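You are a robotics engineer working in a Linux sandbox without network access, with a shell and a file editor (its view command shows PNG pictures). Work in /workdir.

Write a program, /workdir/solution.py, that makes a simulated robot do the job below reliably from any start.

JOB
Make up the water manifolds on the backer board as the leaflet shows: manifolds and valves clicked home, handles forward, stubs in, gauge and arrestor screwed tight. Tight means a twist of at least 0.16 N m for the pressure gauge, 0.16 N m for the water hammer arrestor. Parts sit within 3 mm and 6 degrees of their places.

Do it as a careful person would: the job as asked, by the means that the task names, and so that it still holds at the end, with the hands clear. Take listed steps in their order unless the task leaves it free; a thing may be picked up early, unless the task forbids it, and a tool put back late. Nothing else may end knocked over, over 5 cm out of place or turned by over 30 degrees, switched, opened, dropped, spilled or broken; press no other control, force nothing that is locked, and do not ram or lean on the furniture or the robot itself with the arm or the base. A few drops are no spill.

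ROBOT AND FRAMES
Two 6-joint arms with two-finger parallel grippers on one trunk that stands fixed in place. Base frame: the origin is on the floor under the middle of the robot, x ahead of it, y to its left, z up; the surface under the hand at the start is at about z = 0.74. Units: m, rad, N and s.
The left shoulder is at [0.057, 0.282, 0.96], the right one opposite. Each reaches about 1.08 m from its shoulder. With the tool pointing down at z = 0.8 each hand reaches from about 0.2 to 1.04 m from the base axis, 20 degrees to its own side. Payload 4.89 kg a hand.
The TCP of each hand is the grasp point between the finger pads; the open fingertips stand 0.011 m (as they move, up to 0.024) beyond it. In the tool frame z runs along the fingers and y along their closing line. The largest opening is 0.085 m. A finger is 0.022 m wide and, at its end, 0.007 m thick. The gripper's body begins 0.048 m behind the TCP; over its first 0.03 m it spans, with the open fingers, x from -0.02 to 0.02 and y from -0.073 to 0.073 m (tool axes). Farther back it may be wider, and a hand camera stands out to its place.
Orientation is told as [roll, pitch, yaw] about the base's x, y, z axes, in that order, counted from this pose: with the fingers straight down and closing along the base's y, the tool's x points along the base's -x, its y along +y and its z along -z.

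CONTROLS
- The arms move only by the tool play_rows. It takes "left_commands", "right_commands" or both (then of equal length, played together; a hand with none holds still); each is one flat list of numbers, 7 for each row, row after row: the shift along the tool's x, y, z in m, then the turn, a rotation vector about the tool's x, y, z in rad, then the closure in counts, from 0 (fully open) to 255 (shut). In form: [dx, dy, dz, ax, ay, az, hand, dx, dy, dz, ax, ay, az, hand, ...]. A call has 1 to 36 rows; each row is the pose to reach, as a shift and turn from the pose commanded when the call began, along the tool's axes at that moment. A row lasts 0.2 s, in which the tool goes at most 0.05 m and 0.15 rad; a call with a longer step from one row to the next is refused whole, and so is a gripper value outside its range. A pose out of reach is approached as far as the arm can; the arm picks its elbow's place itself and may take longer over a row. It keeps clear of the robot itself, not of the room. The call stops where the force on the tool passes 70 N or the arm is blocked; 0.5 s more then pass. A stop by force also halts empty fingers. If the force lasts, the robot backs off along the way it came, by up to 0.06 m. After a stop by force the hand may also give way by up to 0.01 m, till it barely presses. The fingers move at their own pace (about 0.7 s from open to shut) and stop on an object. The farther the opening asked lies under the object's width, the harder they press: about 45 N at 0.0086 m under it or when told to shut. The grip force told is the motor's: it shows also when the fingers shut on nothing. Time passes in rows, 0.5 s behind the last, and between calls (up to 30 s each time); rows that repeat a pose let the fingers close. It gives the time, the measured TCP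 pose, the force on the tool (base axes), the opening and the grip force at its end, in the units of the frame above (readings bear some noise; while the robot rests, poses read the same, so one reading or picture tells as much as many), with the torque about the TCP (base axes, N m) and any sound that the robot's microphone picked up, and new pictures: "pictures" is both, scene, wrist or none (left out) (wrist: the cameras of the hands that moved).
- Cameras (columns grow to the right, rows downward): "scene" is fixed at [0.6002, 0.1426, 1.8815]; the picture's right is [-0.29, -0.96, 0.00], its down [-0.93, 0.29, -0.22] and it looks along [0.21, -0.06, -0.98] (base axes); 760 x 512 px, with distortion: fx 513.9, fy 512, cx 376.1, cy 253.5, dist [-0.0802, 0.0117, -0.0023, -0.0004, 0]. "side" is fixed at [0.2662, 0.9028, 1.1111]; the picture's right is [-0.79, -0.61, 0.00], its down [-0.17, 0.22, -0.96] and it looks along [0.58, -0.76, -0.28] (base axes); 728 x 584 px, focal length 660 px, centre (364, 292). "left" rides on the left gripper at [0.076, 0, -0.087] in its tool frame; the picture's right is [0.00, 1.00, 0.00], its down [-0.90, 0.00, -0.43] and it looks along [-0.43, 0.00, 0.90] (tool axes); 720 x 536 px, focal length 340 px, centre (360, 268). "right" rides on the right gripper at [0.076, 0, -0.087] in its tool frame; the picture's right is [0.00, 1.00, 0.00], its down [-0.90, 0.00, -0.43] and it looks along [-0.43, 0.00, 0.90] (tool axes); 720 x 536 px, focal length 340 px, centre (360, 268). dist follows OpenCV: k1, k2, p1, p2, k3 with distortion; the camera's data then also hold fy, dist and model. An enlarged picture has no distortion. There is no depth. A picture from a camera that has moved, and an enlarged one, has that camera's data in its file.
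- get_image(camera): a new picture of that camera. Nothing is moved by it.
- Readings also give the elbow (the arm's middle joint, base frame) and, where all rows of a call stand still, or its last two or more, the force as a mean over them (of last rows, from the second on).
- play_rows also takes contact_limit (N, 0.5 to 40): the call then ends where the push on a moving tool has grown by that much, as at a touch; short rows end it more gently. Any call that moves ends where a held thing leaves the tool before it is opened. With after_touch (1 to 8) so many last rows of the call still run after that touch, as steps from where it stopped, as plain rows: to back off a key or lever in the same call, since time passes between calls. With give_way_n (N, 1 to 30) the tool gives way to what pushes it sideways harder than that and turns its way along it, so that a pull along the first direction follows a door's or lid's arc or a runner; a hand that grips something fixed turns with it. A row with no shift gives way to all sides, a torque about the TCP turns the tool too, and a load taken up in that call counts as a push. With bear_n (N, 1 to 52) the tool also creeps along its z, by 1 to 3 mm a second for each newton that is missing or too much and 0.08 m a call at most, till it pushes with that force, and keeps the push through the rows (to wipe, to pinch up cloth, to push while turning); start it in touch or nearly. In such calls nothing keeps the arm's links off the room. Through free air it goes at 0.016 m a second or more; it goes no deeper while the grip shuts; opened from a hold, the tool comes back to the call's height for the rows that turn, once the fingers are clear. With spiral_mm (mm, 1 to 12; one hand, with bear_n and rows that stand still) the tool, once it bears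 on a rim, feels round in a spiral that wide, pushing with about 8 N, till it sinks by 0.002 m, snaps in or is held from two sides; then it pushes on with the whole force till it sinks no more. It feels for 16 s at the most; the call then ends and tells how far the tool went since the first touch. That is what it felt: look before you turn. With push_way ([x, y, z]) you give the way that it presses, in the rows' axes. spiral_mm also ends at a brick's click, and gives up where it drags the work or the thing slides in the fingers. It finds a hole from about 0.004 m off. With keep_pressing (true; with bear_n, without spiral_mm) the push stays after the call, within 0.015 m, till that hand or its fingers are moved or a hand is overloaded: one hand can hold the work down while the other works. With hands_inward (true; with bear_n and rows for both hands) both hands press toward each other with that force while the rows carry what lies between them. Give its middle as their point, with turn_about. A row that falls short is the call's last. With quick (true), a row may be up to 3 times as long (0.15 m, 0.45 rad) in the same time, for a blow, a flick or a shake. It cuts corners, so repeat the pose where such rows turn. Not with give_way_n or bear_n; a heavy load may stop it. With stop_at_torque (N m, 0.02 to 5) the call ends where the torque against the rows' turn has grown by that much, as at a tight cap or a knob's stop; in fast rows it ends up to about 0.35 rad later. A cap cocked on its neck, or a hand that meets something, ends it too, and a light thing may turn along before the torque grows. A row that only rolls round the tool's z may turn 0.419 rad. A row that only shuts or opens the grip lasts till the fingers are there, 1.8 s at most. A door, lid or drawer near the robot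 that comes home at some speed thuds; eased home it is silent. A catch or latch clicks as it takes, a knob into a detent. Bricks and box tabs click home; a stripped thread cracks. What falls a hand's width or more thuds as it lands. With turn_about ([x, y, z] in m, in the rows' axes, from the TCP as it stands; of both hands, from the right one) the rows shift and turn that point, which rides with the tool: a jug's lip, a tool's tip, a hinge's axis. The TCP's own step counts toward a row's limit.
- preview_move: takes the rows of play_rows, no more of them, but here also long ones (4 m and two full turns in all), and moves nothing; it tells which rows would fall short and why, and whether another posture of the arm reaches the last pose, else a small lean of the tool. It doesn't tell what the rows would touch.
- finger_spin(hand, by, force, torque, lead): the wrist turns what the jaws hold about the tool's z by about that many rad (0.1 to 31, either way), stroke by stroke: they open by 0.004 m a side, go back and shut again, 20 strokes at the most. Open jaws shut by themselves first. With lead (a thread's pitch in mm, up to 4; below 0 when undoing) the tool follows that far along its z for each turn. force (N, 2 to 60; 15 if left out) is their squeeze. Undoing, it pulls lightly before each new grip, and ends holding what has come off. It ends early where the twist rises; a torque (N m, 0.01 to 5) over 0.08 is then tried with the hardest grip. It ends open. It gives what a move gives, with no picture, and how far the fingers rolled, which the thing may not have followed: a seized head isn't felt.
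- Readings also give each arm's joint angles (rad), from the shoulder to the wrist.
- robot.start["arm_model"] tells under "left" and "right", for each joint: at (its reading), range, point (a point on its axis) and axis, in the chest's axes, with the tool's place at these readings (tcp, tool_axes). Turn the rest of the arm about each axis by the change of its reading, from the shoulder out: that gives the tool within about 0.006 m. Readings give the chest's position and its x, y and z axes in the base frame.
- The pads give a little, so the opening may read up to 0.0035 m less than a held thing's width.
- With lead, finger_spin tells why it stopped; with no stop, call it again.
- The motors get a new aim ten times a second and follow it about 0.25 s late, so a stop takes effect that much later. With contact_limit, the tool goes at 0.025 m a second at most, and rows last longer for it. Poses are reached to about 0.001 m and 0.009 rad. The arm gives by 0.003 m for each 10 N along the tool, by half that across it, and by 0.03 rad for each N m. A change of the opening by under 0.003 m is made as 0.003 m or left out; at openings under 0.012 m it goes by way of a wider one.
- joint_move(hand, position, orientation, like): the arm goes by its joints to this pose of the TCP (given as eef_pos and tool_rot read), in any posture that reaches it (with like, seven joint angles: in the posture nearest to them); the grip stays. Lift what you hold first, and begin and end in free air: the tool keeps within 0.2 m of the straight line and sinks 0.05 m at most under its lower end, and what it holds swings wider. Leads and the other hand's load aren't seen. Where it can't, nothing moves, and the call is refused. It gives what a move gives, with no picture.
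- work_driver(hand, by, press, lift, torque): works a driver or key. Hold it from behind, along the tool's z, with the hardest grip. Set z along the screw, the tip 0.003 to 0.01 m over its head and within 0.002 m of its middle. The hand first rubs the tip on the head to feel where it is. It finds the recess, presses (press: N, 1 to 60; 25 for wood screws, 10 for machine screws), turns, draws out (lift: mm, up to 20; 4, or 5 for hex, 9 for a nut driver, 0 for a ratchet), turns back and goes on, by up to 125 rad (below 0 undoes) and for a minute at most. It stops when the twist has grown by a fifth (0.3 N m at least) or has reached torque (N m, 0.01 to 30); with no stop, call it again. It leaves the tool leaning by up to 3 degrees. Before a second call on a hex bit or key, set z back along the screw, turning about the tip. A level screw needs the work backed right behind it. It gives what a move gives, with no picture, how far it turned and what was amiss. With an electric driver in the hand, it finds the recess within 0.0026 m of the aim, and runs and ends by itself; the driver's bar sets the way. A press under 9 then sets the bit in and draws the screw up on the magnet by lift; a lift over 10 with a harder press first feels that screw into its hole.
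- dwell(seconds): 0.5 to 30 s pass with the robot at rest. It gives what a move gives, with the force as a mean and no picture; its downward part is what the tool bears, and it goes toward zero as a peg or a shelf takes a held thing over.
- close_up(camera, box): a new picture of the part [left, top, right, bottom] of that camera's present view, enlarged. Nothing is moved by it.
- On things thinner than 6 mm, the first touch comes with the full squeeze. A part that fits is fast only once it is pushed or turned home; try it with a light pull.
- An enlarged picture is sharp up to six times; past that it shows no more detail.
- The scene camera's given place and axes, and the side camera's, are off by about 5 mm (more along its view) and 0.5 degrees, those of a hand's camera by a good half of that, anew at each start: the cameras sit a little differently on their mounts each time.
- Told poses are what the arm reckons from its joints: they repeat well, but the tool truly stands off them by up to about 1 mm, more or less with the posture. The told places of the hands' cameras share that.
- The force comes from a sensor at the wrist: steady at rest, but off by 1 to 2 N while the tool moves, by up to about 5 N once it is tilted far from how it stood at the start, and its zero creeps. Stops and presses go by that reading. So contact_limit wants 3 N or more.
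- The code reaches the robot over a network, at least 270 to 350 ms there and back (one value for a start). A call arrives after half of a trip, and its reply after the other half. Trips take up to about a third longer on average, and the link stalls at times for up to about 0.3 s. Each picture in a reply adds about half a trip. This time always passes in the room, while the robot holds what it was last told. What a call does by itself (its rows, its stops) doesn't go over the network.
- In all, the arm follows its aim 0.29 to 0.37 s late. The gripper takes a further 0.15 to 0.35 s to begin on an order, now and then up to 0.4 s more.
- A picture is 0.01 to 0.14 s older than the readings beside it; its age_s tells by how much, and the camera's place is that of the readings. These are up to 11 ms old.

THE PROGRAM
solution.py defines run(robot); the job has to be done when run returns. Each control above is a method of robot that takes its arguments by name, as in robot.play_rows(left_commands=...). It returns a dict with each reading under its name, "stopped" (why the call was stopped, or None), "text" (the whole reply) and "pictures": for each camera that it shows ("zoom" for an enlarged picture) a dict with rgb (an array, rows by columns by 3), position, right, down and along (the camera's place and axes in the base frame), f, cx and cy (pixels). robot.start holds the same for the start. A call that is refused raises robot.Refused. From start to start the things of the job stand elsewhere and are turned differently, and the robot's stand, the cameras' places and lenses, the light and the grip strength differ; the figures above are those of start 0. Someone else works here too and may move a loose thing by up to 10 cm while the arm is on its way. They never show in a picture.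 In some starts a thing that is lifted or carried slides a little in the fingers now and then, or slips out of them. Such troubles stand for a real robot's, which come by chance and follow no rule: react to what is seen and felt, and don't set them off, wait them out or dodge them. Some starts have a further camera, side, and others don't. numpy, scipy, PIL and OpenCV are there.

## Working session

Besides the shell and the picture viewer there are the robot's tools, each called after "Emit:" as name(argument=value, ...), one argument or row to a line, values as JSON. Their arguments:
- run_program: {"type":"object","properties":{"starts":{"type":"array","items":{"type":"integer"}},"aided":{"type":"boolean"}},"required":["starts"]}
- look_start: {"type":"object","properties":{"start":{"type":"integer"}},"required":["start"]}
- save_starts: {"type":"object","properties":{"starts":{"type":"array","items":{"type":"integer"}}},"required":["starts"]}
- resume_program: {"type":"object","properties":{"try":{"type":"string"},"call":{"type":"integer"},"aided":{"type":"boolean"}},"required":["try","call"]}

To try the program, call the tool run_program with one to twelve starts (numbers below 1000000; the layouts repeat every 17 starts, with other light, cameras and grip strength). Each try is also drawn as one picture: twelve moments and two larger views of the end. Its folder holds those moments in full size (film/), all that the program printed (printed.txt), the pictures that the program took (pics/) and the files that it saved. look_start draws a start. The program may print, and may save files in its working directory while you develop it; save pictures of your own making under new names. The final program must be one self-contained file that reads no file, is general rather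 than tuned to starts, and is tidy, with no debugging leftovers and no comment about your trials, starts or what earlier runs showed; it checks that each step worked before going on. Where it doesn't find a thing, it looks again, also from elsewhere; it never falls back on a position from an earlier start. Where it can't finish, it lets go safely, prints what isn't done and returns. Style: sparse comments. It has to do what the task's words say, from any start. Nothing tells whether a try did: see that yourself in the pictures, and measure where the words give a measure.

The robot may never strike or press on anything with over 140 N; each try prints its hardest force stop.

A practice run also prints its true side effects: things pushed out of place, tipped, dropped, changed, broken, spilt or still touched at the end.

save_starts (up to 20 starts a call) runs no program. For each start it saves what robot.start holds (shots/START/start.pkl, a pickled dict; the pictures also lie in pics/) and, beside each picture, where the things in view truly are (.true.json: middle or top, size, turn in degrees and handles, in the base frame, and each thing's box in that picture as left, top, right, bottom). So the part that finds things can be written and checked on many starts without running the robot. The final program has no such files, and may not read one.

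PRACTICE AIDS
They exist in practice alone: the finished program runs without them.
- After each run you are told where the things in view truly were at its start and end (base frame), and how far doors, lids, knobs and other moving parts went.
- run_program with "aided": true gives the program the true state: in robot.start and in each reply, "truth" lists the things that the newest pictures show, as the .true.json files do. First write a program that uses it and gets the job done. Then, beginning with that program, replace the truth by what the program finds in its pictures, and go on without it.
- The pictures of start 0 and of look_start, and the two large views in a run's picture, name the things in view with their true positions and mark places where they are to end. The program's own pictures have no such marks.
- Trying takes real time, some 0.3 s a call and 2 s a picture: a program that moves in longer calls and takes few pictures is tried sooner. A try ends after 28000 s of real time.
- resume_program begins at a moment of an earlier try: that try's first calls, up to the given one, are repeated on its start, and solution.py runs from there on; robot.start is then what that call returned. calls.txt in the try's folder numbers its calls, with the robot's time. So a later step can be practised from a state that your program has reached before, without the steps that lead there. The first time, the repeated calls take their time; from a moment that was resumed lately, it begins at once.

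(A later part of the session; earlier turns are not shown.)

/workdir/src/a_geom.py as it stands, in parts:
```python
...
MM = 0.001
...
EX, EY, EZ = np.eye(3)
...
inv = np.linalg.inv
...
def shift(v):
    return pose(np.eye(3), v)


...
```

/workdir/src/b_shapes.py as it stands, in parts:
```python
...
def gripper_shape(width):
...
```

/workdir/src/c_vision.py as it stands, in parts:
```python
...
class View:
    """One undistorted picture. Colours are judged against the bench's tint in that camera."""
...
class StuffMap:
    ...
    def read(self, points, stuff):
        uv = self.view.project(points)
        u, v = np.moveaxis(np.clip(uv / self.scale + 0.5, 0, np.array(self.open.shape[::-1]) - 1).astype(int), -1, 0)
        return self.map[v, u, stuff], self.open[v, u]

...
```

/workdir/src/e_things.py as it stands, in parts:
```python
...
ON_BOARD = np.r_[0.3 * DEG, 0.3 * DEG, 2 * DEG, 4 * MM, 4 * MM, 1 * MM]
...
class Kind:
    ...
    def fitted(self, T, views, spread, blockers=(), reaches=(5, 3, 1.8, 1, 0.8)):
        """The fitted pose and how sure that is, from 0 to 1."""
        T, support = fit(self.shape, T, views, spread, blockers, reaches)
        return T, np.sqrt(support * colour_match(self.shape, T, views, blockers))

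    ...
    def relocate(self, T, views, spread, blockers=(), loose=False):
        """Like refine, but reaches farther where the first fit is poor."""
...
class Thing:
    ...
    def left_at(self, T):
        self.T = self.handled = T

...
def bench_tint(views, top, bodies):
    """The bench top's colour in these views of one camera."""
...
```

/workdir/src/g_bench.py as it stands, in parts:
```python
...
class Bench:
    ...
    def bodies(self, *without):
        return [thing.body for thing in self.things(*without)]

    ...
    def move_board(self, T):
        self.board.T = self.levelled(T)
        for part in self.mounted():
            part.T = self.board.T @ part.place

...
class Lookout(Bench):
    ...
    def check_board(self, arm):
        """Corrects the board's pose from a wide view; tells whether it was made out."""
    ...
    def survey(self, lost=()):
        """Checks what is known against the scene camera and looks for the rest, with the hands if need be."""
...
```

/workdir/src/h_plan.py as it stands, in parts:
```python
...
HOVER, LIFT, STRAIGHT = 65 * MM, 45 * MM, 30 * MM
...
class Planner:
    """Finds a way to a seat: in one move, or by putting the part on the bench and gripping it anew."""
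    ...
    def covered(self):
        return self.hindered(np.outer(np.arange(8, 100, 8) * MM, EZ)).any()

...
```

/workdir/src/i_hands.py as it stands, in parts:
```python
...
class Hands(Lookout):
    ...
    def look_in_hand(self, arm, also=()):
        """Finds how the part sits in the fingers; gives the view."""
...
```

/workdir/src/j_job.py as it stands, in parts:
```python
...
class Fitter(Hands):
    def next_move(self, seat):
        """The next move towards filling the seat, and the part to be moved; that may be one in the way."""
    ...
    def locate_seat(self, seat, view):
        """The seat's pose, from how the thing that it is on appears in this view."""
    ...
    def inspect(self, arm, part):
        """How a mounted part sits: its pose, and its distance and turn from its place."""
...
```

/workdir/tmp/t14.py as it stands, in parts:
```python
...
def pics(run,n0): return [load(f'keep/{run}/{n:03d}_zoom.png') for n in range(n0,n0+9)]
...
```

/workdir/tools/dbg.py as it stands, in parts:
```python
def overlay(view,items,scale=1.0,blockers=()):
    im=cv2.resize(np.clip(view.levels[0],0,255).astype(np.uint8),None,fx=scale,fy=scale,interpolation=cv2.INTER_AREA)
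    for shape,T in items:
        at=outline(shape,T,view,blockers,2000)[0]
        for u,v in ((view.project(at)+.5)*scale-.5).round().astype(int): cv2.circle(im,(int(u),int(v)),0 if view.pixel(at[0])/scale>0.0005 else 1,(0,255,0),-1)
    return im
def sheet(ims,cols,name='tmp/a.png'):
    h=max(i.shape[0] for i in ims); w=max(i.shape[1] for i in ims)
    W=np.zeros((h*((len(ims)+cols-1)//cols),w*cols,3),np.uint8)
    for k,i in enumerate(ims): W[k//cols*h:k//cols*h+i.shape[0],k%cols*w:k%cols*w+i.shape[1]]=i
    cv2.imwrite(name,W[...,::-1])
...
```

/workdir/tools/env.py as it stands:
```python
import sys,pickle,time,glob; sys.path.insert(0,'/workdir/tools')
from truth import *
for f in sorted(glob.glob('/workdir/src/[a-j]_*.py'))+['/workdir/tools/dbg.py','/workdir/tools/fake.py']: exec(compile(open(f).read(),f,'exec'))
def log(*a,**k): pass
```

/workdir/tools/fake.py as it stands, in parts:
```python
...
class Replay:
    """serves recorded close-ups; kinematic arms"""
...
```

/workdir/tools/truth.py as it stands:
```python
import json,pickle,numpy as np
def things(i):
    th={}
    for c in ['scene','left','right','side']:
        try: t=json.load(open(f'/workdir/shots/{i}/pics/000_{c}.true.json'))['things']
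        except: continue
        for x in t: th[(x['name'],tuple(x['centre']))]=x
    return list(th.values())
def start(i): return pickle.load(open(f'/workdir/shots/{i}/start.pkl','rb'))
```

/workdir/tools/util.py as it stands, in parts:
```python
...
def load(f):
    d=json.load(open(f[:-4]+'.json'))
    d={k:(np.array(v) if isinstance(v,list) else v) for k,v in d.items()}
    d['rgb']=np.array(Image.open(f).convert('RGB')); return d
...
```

View /workdir/tmp/m.jpg

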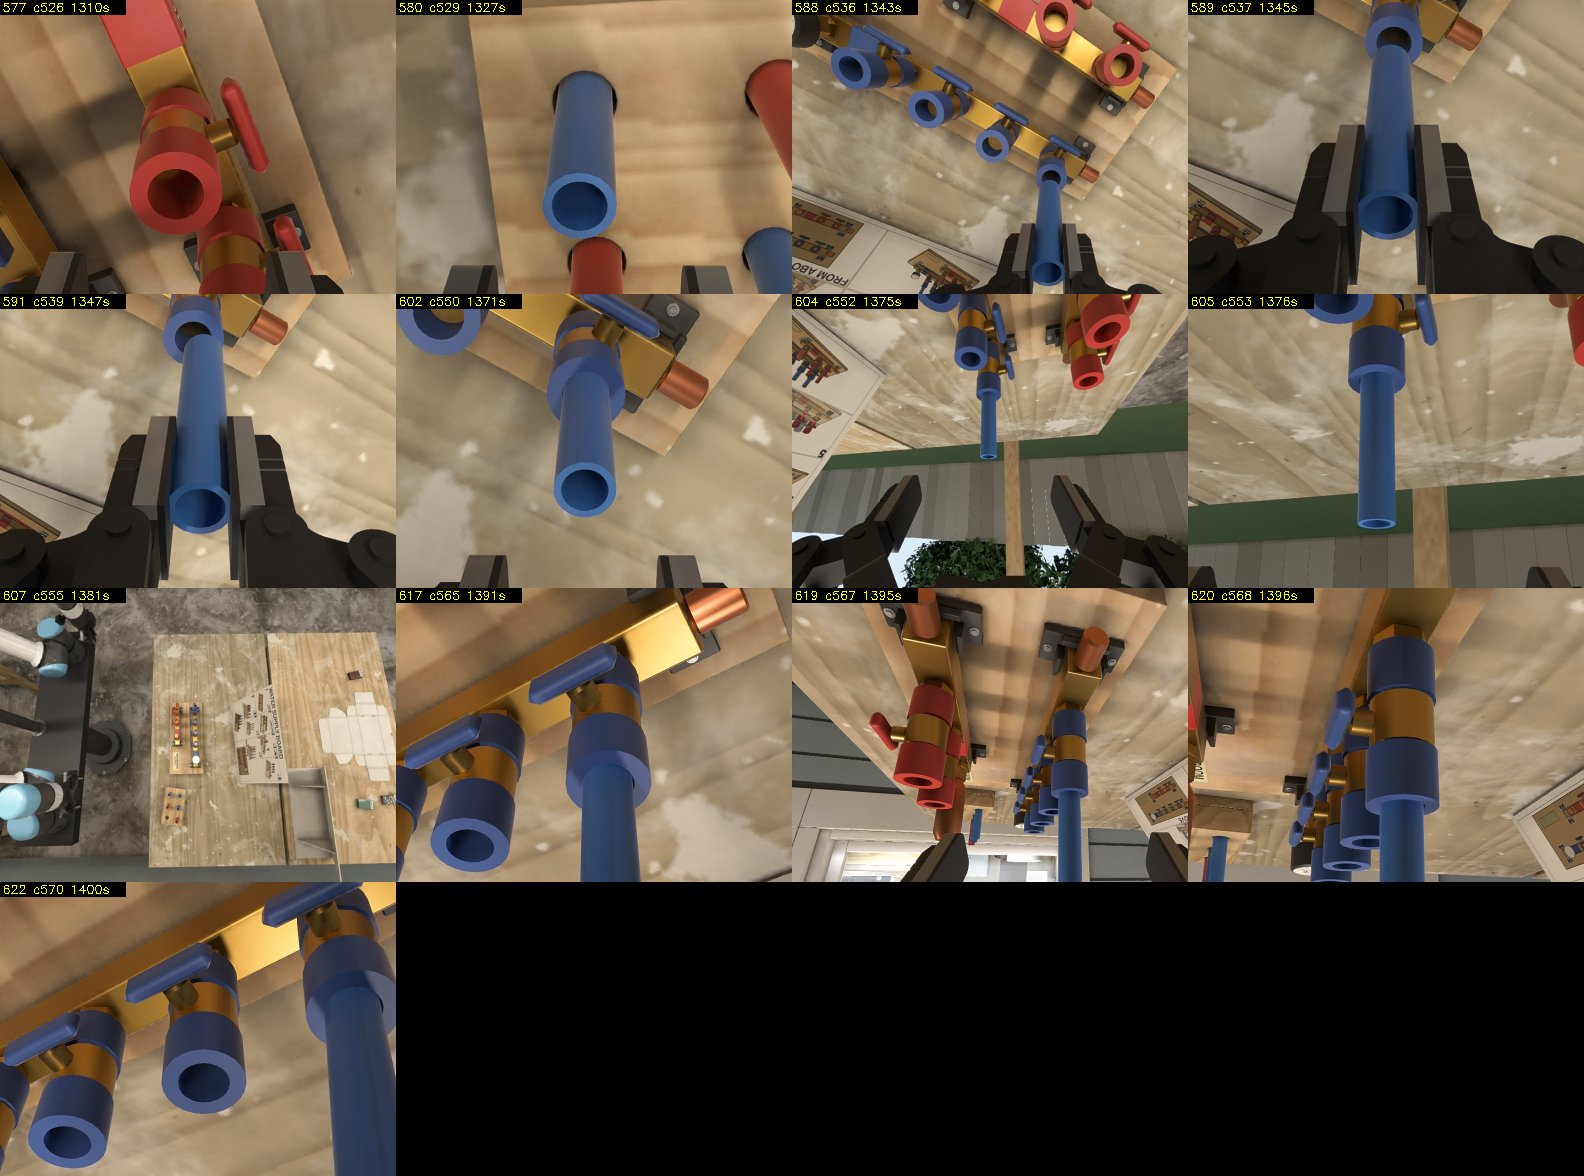

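```bash
cd /workdir; cat tools/fake.py tools/util.py tools/dbg.py | head -120; ls runs/024_start55/pics | sed -n '1,70p' | grep png | tr '\n' ' '
```

```text
import pickle
class Replay:
    """serves recorded close-ups; kinematic arms"""
    class Refused(Exception): pass
    def __init__(s,start,pics=()):
        s.start=start; s.pics=list(pics); s.state={k:v for k,v in start.items() if k not in('pictures','arm_model')}; s.t=0
    def close_up(s,camera,box): return {'pictures':{'zoom':s.pics.pop(0)}}
    def play_rows(s,**kw):
        for h in('left','right'):
            if h+'_commands' in kw:
                rows=np.array(kw[h+'_commands']).reshape(-1,7); assert len(rows)<=36
                D=shift(rows[:,:3])@spin(rows[:,3:6]); st=inv(np.concatenate([np.eye(4)[None],D[:-1]]))@D
                assert norm(st[:,:3,3],axis=1).max()<.05 and norm(rotvec(st),axis=1).max()<.15
                T=pose(Rotation.from_euler('xyz',s.state[h+'_tool_rot']).as_matrix(),s.state[h+'_eef_pos'])@DOWN@D[-1]
                s.state[h+'_eef_pos']=T[:3,3]; s.state[h+'_tool_rot']=Rotation.from_matrix((T@DOWN)[:3,:3]).as_euler('xyz')
                s.state[h+'_width']=.085*(1-rows[-1,6]/255); s.t+=.2*len(rows)+.9
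        return dict(s.state)
RUNS={0:'004',12:'004',13:'004',8:'006',3:'006',5:'006'}
def tiles(s):
    run=RUNS.get(s,'016')
    L=pickle.load(open(f'/workdir/runs/{run}_start{s}/log.pkl','rb'))
    return [l[3] for l in L if l[0]=='tile'] if run=='004' else [p[1] for p in L['pics']]
def lay(s,cls=None,pics=True):
    b=(cls or Fitter)(Replay(start(s),tiles(s) if pics else ())); L=pickle.load(open(f'/workdir/tmp/lay{s}.pkl','rb'))
    for t,T in zip((b.board,b.leaflet,b.block,*b.parts),L): t.T=T
    b.front,b.right,b.left=L[-1]; return b
import json, numpy as np, cv2
from PIL import Image
def load(f):
    d=json.load(open(f[:-4]+'.json'))
    d={k:(np.array(v) if isinstance(v,list) else v) for k,v in d.items()}
    d['rgb']=np.array(Image.open(f).convert('RGB')); return d
def ray(p,u,v): 
    return p['right']*(u-p['cx'])/p['f']+p['down']*(v-p['cy'])/p['f']+p['along']
def onz(p,u,v,z):
    r=ray(p,u,v); return p['position']+r*(z-p['position'][2])/r[2]
def onplane(p,u,v,P,n):
    r=ray(p,u,v); return p['position']+r*((np.array(P)-p['position'])@n)/(r@n)
def overlay(view,items,scale=1.0,blockers=()):
    im=cv2.resize(np.clip(view.levels[0],0,255).astype(np.uint8),None,fx=scale,fy=scale,interpolation=cv2.INTER_AREA)
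    for shape,T in items:
        at=outline(shape,T,view,blockers,2000)[0]
        for u,v in ((view.project(at)+.5)*scale-.5).round().astype(int): cv2.circle(im,(int(u),int(v)),0 if view.pixel(at[0])/scale>0.0005 else 1,(0,255,0),-1)
    return im
def sheet(ims,cols,name='tmp/a.png'):
    h=max(i.shape[0] for i in ims); w=max(i.shape[1] for i in ims)
    W=np.zeros((h*((len(ims)+cols-1)//cols),w*cols,3),np.uint8)
    for k,i in enumerate(ims): W[k//cols*h:k//cols*h+i.shape[0],k%cols*w:k%cols*w+i.shape[1]]=i
    cv2.imwrite(name,W[...,::-1])
np.set_printoptions(precision=2,suppress=True,linewidth=160)
000_left.png 000_right.png 000_scene.png 000_side.png 004_zoom.png 005_zoom.png 006_zoom.png 007_zoom.png 008_zoom.png 009_zoom.png 010_zoom.png 011_zoom.png 012_zoom.png 015_zoom.png 017_zoom.png 020_zoom.png 022_zoom.png 025_zoom.png 029_zoom.png 032_zoom.png 034_zoom.png 037_zoom.png 039_zoom.png 042_zoom.png 045_zoom.png 055_zoom.png 056_zoom.png 058_zoom.png 072_zoom.png 075_zoom.png 084_zoom.png 091_zoom.png 093_zoom.png 1003_zoom.png 1004_zoom.png 
```

```bash
cd /workdir; cat > tmp/w5.py <<'E'
exec(open('/workdir/tools/env.py').read()); from util import load
R='/workdir/runs/024_start55/pics/'
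P=lambda n:load(R+f'{n:03d}_zoom.png')
st=start(4); st['pictures']={k:load(R+f'000_{k}.png') for k in('scene','left','right')}
def log(*a,**k): print(*a)
b=Fitter(Replay(st,[P(n) for n in (4,5,6,7,8,9,10,11,12,15,17,20,22,25,29,32,34,37,39)])); b.look_about=lambda h:[]
def hv(arm,points,margin=0):
    v=View(b.robot.pics.pop(0),b.tints.get(arm.name),arm.mount); v.blockers=[(gripper_shape(85),v.told@inv(arm.told_camera))]
    if v.tint is None: v.tint=bench_tint([v],b.top,b.bodies())
    return v
b.hand_view=hv; b.go_and_look=lambda *a:None
b.survey()
pickle.dump(dict(T=[t.T for t in (b.board,b.leaflet,b.block,*b.parts)],m=[a.mount for a in b.arms],tints=b.tints,sm=b.scene_mount,e=(b.front,b.right,b.left)),open('/workdir/tmp/s55.pkl','wb'))
E
OMP_NUM_THREADS=1 python tmp/w5.py | cut -c1-200
cat > tmp/w6.py <<'E'
exec(open('/workdir/tools/env.py').read()); from util import load
R='/workdir/runs/024_start55/pics/'
P=lambda n:load(R+f'{n:03d}_zoom.png')
st=start(4); st['pictures']={k:load(R+f'000_{k}.png') for k in('scene','left','right')}
ims=[]
def log(*a,view=None,body=None,**k):
    print(*a)
    if body: ims.append(overlay(view,[body]))
b=Fitter(Replay(st)); S=pickle.load(open('/workdir/tmp/s55.pkl','rb'))
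for t,T in zip((b.board,b.leaflet,b.block,*b.parts),S['T']): t.T=T
for a,m in zip(b.arms,S['m']): a.mount=m
b.tints,b.scene_mount=S['tints'],S['sm']; b.front,b.right,b.left=S['e']
for seat,part in list(zip(b.seats,b.parts))[:10]: seat.part,part.place=part,seat.place; seat.fast=seat.done=True
b.move_board(b.board.T); arm=b.arms[1]; seat=b.seats[10]
def V(n,w,arm=arm):
    v=View(P(n),b.tints[arm.name],arm.mount); arm.tool=v.told@inv(arm.told_camera); arm.width=w*MM; v.blockers=[(gripper_shape(w),arm.tool)]; return v
E
cat tmp/w6.py > tmp/w7.py; cat >> tmp/w7.py <<'E'
v=V(588,16); part=b.parts[10]; arm.held=part; arm.in_hand=inv(arm.tool)@shift(LIFT*EZ)@b.board.T@seat.place
b.hand_view=lambda *a:v
print(b.check_board(arm))
for n in (589,591):
    v=V(n,16); b.look_in_hand(arm); g=b.locate_seat(seat,v); print('goal-nominal',(g-b.board.T@seat.place)[:3,3]*1e3)
arm.held=None; part.place=inv(b.board.T)@g; b.move_board(b.board.T)
vs=[V(602,30),V(604,85),V(605,85)]; b.hand_view=lambda *a:vs.pop(0); b.go_and_look=lambda *a:None
print(b.inspect(arm,part)[1:])
sheet([cv2.resize(i,(540,402)) for i in ims],3,'/workdir/tmp/m.jpg')
E
OMP_NUM_THREADS=1 python tmp/w7.py
```

```text
spot cold manifold 1 (array([ 923.79, -227.06,  747.18]), np.float64(0.7361680684127142))
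spot hot manifold 1 (array([ 945.38, -424.54,  753.86]), np.float64(0.7403539018940886))
spot cold valve 4 (array([603.18, 284.14, 753.45]), np.float64(0.8644129025275539)) (array([965.51, 244.84, 753.6 ]), np.float64(0.8360570192980008)) (array([748.77, 425.17, 753.85]), np.float64(0.833
spot hot valve 2 (array([609.46, 202.52, 753.68]), np.float64(0.8807701641930463)) (array([891.96, 143.14, 753.69]), np.float64(0.832051151568222))
spot water hammer arrestor 1 (array([847.06, 320.82, 754.02]), np.float64(0.8621174991744338))
spot pressure gauge 1 (array([707.93, 179.67, 740.04]), np.float64(0.8791083316759568))
spot cold stub 4 (array([ 632.73, -444.39,  797.04]), np.float64(0.8558359101646669)) (array([ 693.91, -397.58,  797.04]), np.float64(0.8183162290814142)) (array([ 648.5 , -335.58,  797.05]), np.float
spot hot stub 2 (array([ 646.29, -381.2 ,  797.04]), np.float64(0.5828088167295749)) (array([ 688.82, -440.19,  797.04]), np.float64(0.5580093143252135))
survey [] ['hot stub', 'hot stub']
calibrate left [745.24 -50.42 740.06] [ 2.21 -1.83  1.36] [-0.08  0.27  0.49] [0.87 0.89 0.87 0.9  0.9 ]
calibrate right [746.01 -49.83 740.01] [ 2.39 -1.59 -0.37] [ 0.17  0.11 -0.02] [0.83 0.93 0.85 0.88 0.89]
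host assembly 0.8266616381771099 [-1.34 -0.58 -0.39] [-0.    0.03 -0.01]
True
in hand cold stub 0.0 [0. 0. 0.] [0. 0. 0.]Traceback (most recent call last):
  File "/workdir/tmp/w7.py", line 21, in <module>
    v=V(n,16); b.look_in_hand(arm); g=b.locate_seat(seat,v); print('goal-nominal',(g-b.board.T@seat.place)[:3,3]*1e3)
               ~~~~~~~~~~~~~~^^^^^
  File "/workdir/src/i_hands.py", line 48, in look_in_hand
    raise Setback(f'the {part.name} cannot be made out in the hand')
Setback: the cold stub cannot be made out in the hand
```

View /workdir/tmp/m.jpg

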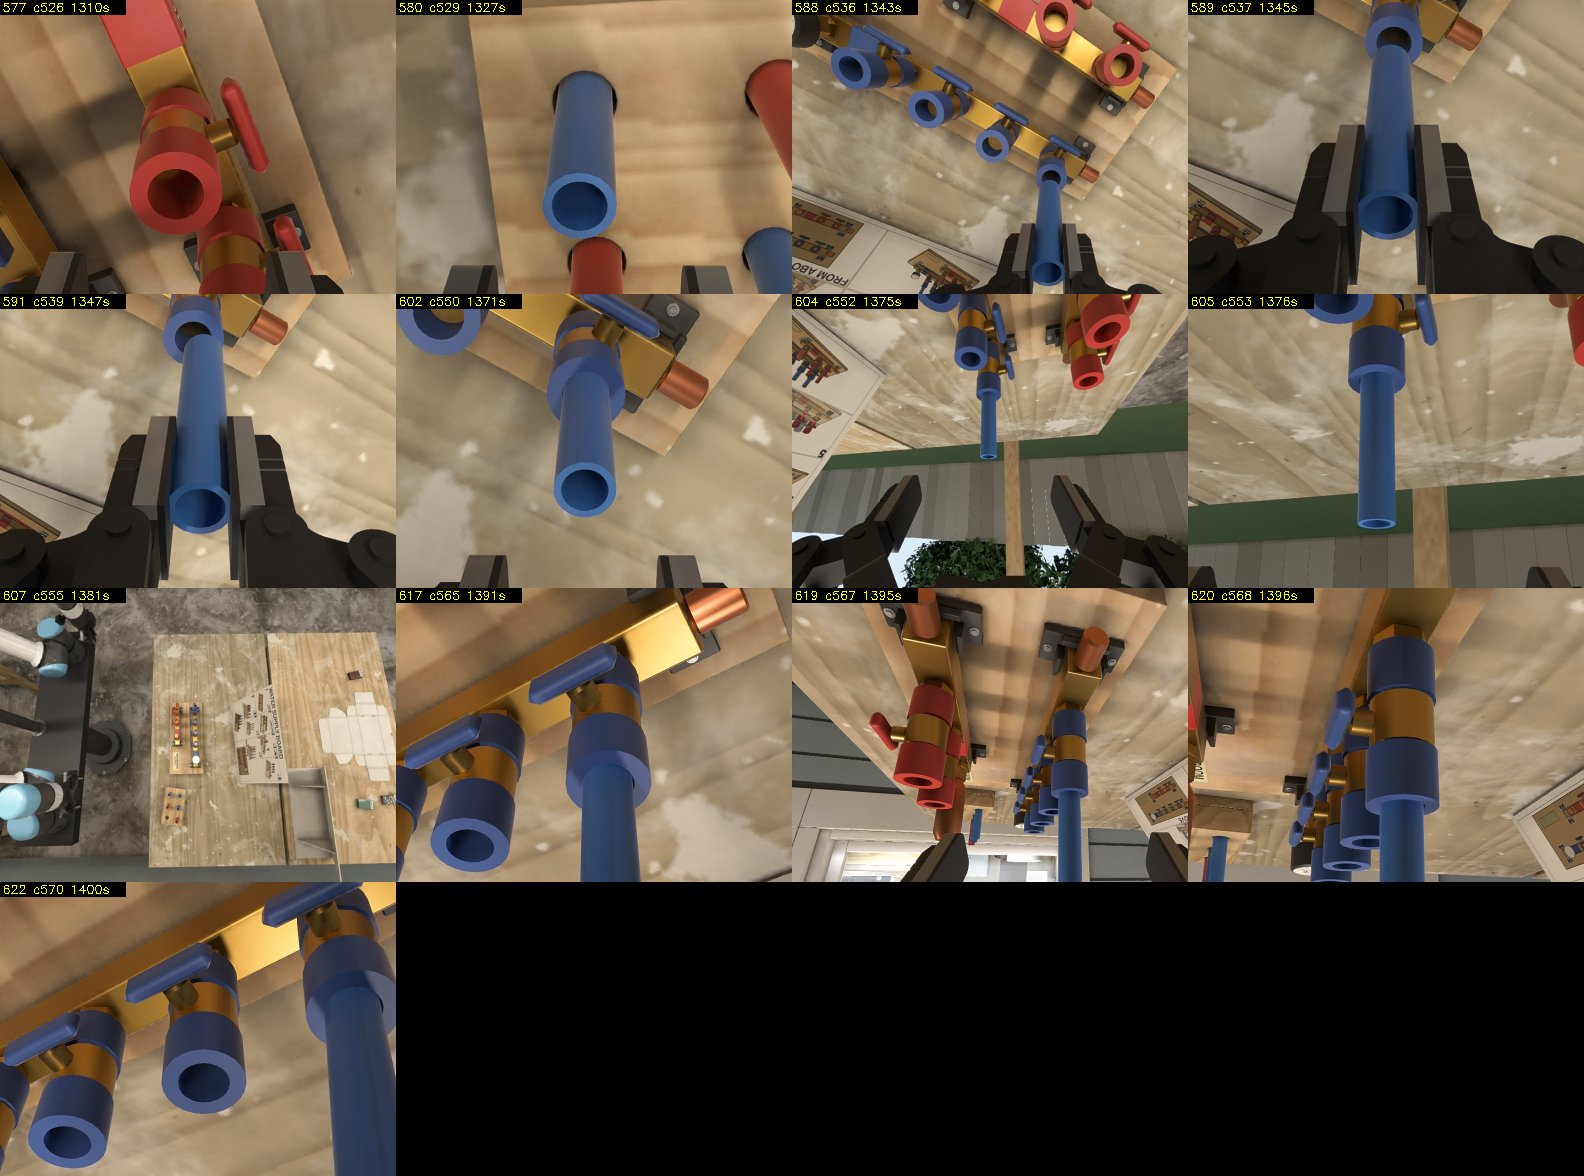

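```bash
cd /workdir; sed -i "s/^st=start(4); .*/st=start(4); st['pictures']=dict(st['pictures'],scene=load(R+'000_scene.png'))/" tmp/w5.py tmp/w6.py tmp/w7.py; export OMP_NUM_THREADS=1; python tmp/w5.py | grep calib; python tmp/w7.py
```

```text
calibrate left [745.22 -50.43 740.07] [ 2.25 -1.79  1.37] [-0.08  0.26  0.5 ] [0.89 0.92 0.92 0.9  0.91]
calibrate right [746.08 -49.82 739.97] [ 2.42 -2.5  -0.6 ] [0.   0.09 0.06] [0.85 0.88 0.88 0.9  0.88]
host assembly 0.8141855181174993 [-1.66 -0.55 -0.59] [ 0.01  0.05 -0.03]
True
in hand cold stub 0.9909067602461872 [ 2.16 -0.3   1.48] [0.43 0.   0.  ]
host cold valve 0.8443956830702452 [-0.04 -0.    0.01] [-0.01  0.01  0.16]
goal-nominal [-0.03  0.03  0.  ]
in hand cold stub 0.9787139222073846 [ 0.04 -0.02  0.02] [0.01 0.07 0.  ]
host cold valve 0.8216584612794686 [-0.23 -0.2   0.06] [-0.01  0.   -0.02]
goal-nominal [-0.23 -0.19  0.  ]
SEATED cold stub 0.9868925591021432 [-0.12  0.02 -1.12] [ 0.46 -0.62 -0.  ]
(np.float64(0.0011239872881395135), np.float64(0.0135479616662499))
```

View /workdir/tmp/m.jpg

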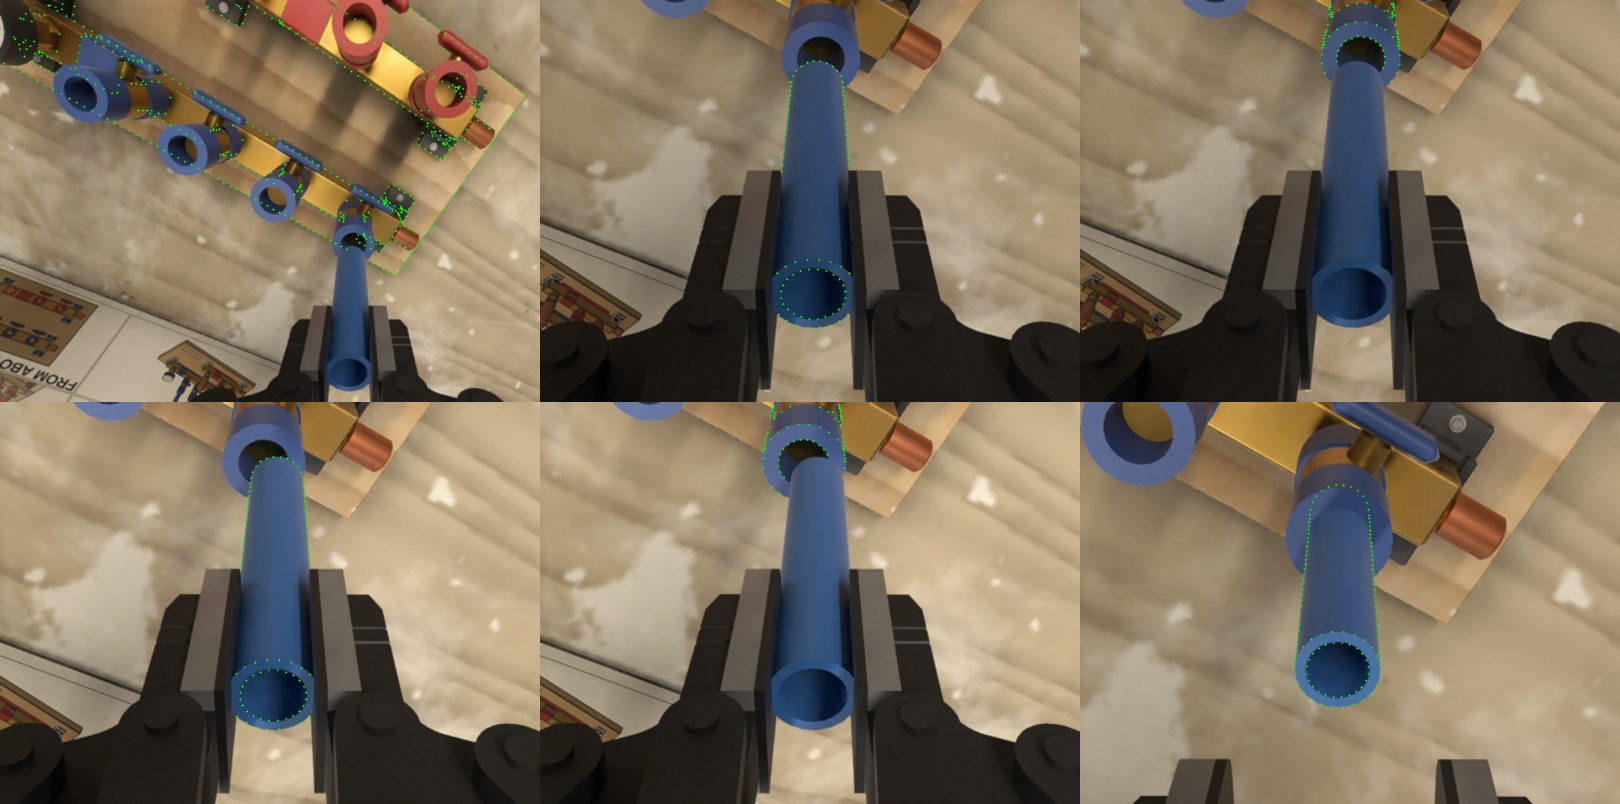

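```bash
cd /workdir; python tools/sheet.py runs/024_start55 680 900 6 0.37;  awk '$2>740 && $2<860' runs/024_start55/calls.txt | tr '\n' ';'
```

```text
18 1236 1236
255 742.9 s play_rows;256 744.5 s play_rows;257 745.7 s play_rows;258 747.8 s play_rows;259 748.2 s close_up;260 753.4 s play_rows;261 753.8 s close_up;262 754.3 s close_up;263 754.8 s close_up;264 755.3 s close_up;265 755.8 s close_up;266 756.4 s close_up;267 756.9 s close_up;268 757.4 s close_up;269 758.0 s close_up;270 765.6 s play_rows;271 765.9 s close_up;272 767.7 s play_rows;273 770.7 s play_rows;274 772.5 s play_rows;275 773.6 s play_rows;276 775.5 s play_rows;277 783.8 s play_rows;278 785.3 s play_rows;279 785.7 s close_up;280 786.4 s close_up;281 788.3 s play_rows;282 788.7 s close_up;283 790.7 s play_rows;284 793.2 s play_rows;285 796.2 s play_rows;286 797.6 s play_rows;287 799.0 s play_rows;288 805.7 s play_rows;289 808.6 s play_rows;290 811.6 s play_rows;291 812.9 s play_rows;292 814.3 s play_rows;293 815.6 s play_rows;294 817.1 s play_rows;295 818.3 s play_rows;296 820.5 s play_rows;297 820.8 s close_up;298 827.9 s play_rows;299 828.2 s close_up;300 830.3 s play_rows;301 833.3 s play_rows;302 835.0 s play_rows;303 836.2 s play_rows;304 838.1 s play_rows;305 843.8 s play_rows;306 844.1 s close_up;307 846.4 s play_rows;308 849.5 s play_rows;309 851.1 s play_rows;310 852.2 s play_rows;311 854.4 s play_rows;312 854.8 s close_up;
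```

View /workdir/tmp/m.jpg

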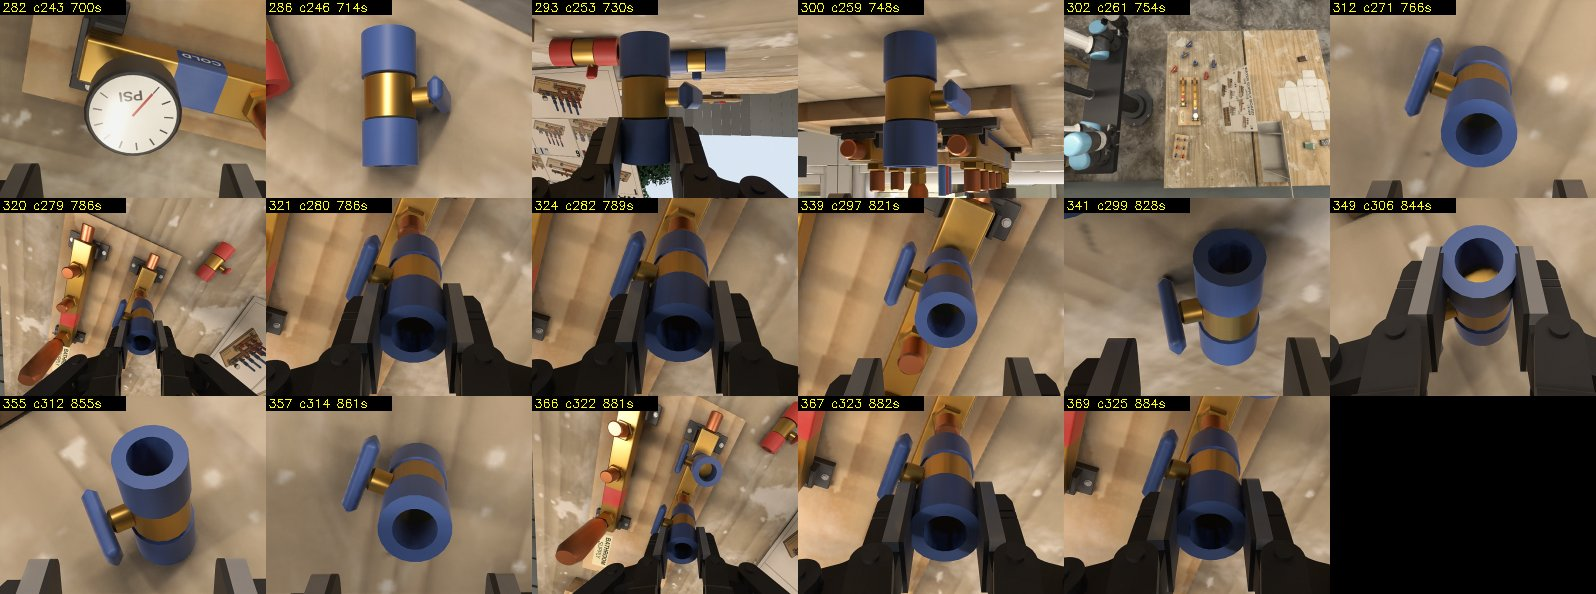

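```bash
cd /workdir; sed 's/\[:10\]/[:4]/; s/arm=b.arms\[1\]; seat=b.seats\[10\]/arm=b.arms[0]; seat=b.seats[4]/' tmp/w6.py > tmp/w8.py; cat >> tmp/w8.py <<'E'
v=V(320,25); part=b.parts[4]; arm.held=part; arm.in_hand=inv(arm.tool)@shift(LIFT*EZ)@b.board.T@seat.place
b.hand_view=lambda *a:v
print(b.check_board(arm))
host=seat.host.part
for n in (321,324):
    v=V(n,25); b.look_in_hand(arm); g=b.locate_seat(seat,v); print('goal-nominal',(g-b.board.T@seat.place)[:3,3]*1e3, 'hand', (arm.tool@arm.in_hand-b.board.T@seat.place)[:3,3]*1e3)
    for d in (-1.5,0,1.5):
        U=host.T@shift(d*MM*EX)
        for T,s in (host.kind.relocate(U,[v],ON_BOARD,b.bodies(host)),host.kind.fitted(U,[v],ON_BOARD/3,b.bodies(host),(2,1.2,.8))): print('   ',d,round(s,3),(inv(host.T)@T)[:3,3]*1e3+(inv(host.T)@T)[:3,0]*40-[40,0,0],end='')
        print()
sheet([cv2.resize(i,(540,402)) for i in ims],3,'/workdir/tmp/m.jpg')
E
OMP_NUM_THREADS=1 python tmp/w8.py
```

```text
host assembly 0.891182956908733 [-2.96 -0.77 -0.39] [-0.03 -0.04 -0.14]
True
in hand cold valve 0.8133273009932404 [-0.66  0.38 -0.01] [-0.26  0.03  0.14]
host cold manifold 0.8991896353323654 [ 0.09  0.8  -0.06] [-0.01  0.01  0.17]
goal-nominal [-0.22  0.81  0.  ] hand [ 3.26  0.42 45.04]
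    -1.5 0.885 [-1.03 -0.26 -0.02]    -1.5 0.863 [-1.35 -0.29  0.  ]
    0 0.899 [-0.8  -0.23 -0.08]    0 0.808 [-0.5  -0.18 -0.03]
    1.5 0.768 [3.46 1.6  0.04]    1.5 0.741 [ 1.34  0.46 -0.01]
in hand cold valve 0.8539338706792673 [-0.14  0.03  0.18] [-0.03  0.01 -0.13]
host cold manifold 0.7688678549611389 [ 2.92 -2.95  0.77] [-0.26  0.23  0.43]
goal-nominal [ 2.3  -2.77  0.  ] hand [ 0.27  0.38 36.69]
    -1.5 0.871 [-1.24 -0.13 -0.04]    -1.5 0.81 [-1.63 -0.15 -0.01]
    0 0.769 [3.06 2.05 0.3 ]    0 0.917 [-0.25 -0.14 -0.01]
    1.5 0.748 [2.61 2.31 0.92]    1.5 0.704 [ 1.45 -0.17 -0.01]
```

View /workdir/tmp/m.jpg

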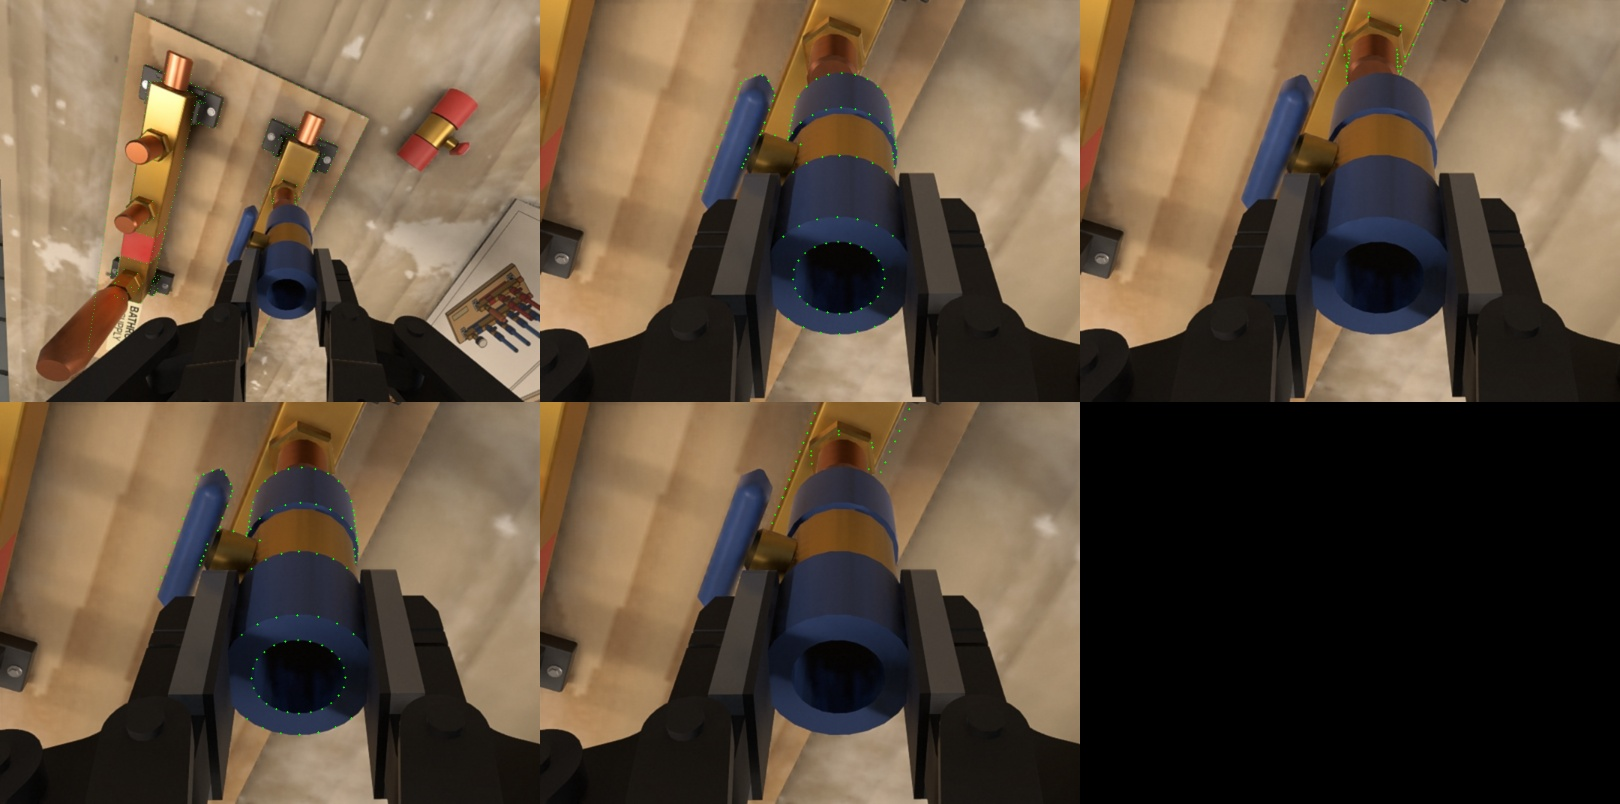

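```bash
cd /workdir; cat tmp/w6.py > tmp/w9.py; cat >> tmp/w9.py <<'E'
b.board.T=shift([-.0017,-.0006,0])@b.board.T; b.move_board(b.board.T)
for p,xy in zip(b.parts[10:],[(.654,-.334),(.7,-.396),(.639,-.443),(.708,-.342),(.646,-.388),(.692,-.45)]): p.T=shift([*xy,.797])
part=b.parts[13]; part.left_at(shift([.003,.003,0])@b.board.T@seat.place)
b.robot.pics=[P(n) for n in range(607,616)]; b.look_about=lambda h:print('SWEEP',h) or []
b.survey([part]); print(part.T, (b.board.T@seat.place)[:3,3])
m=b.next_move(seat); print(m[0].cost,m[1].middle,Planner(b,part,b.board.T@seat.place).covered())
E
OMP_NUM_THREADS=1 python tmp/w9.py | cut -c1-200
```

```text
spot cold stub 2 (array([798.94,  93.44, 797.08]), np.float64(0.8442929406536298)) (array([ 708.27, -338.68,  797.05]), np.float64(0.7052714804558267))
spot cold stub 1 (array([795.42,  64.  , 888.64]), np.float64(0.7084734377748632))
survey ['cold stub', 'cold stub'] ['cold stub']
SWEEP [array([0.8 , 0.06, 0.89]), array([0.8 , 0.07, 0.89]), array([ 0.64, -0.44,  0.8 ])]
[[-0.    1.   -0.    0.8 ]
 [-1.   -0.    0.    0.09]
 [ 0.    0.    1.    0.8 ]
 [ 0.    0.    0.    1.  ]] [0.79 0.06 0.89]
1.014146033547409 [ 0.65 -0.33  0.8 ] True
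```

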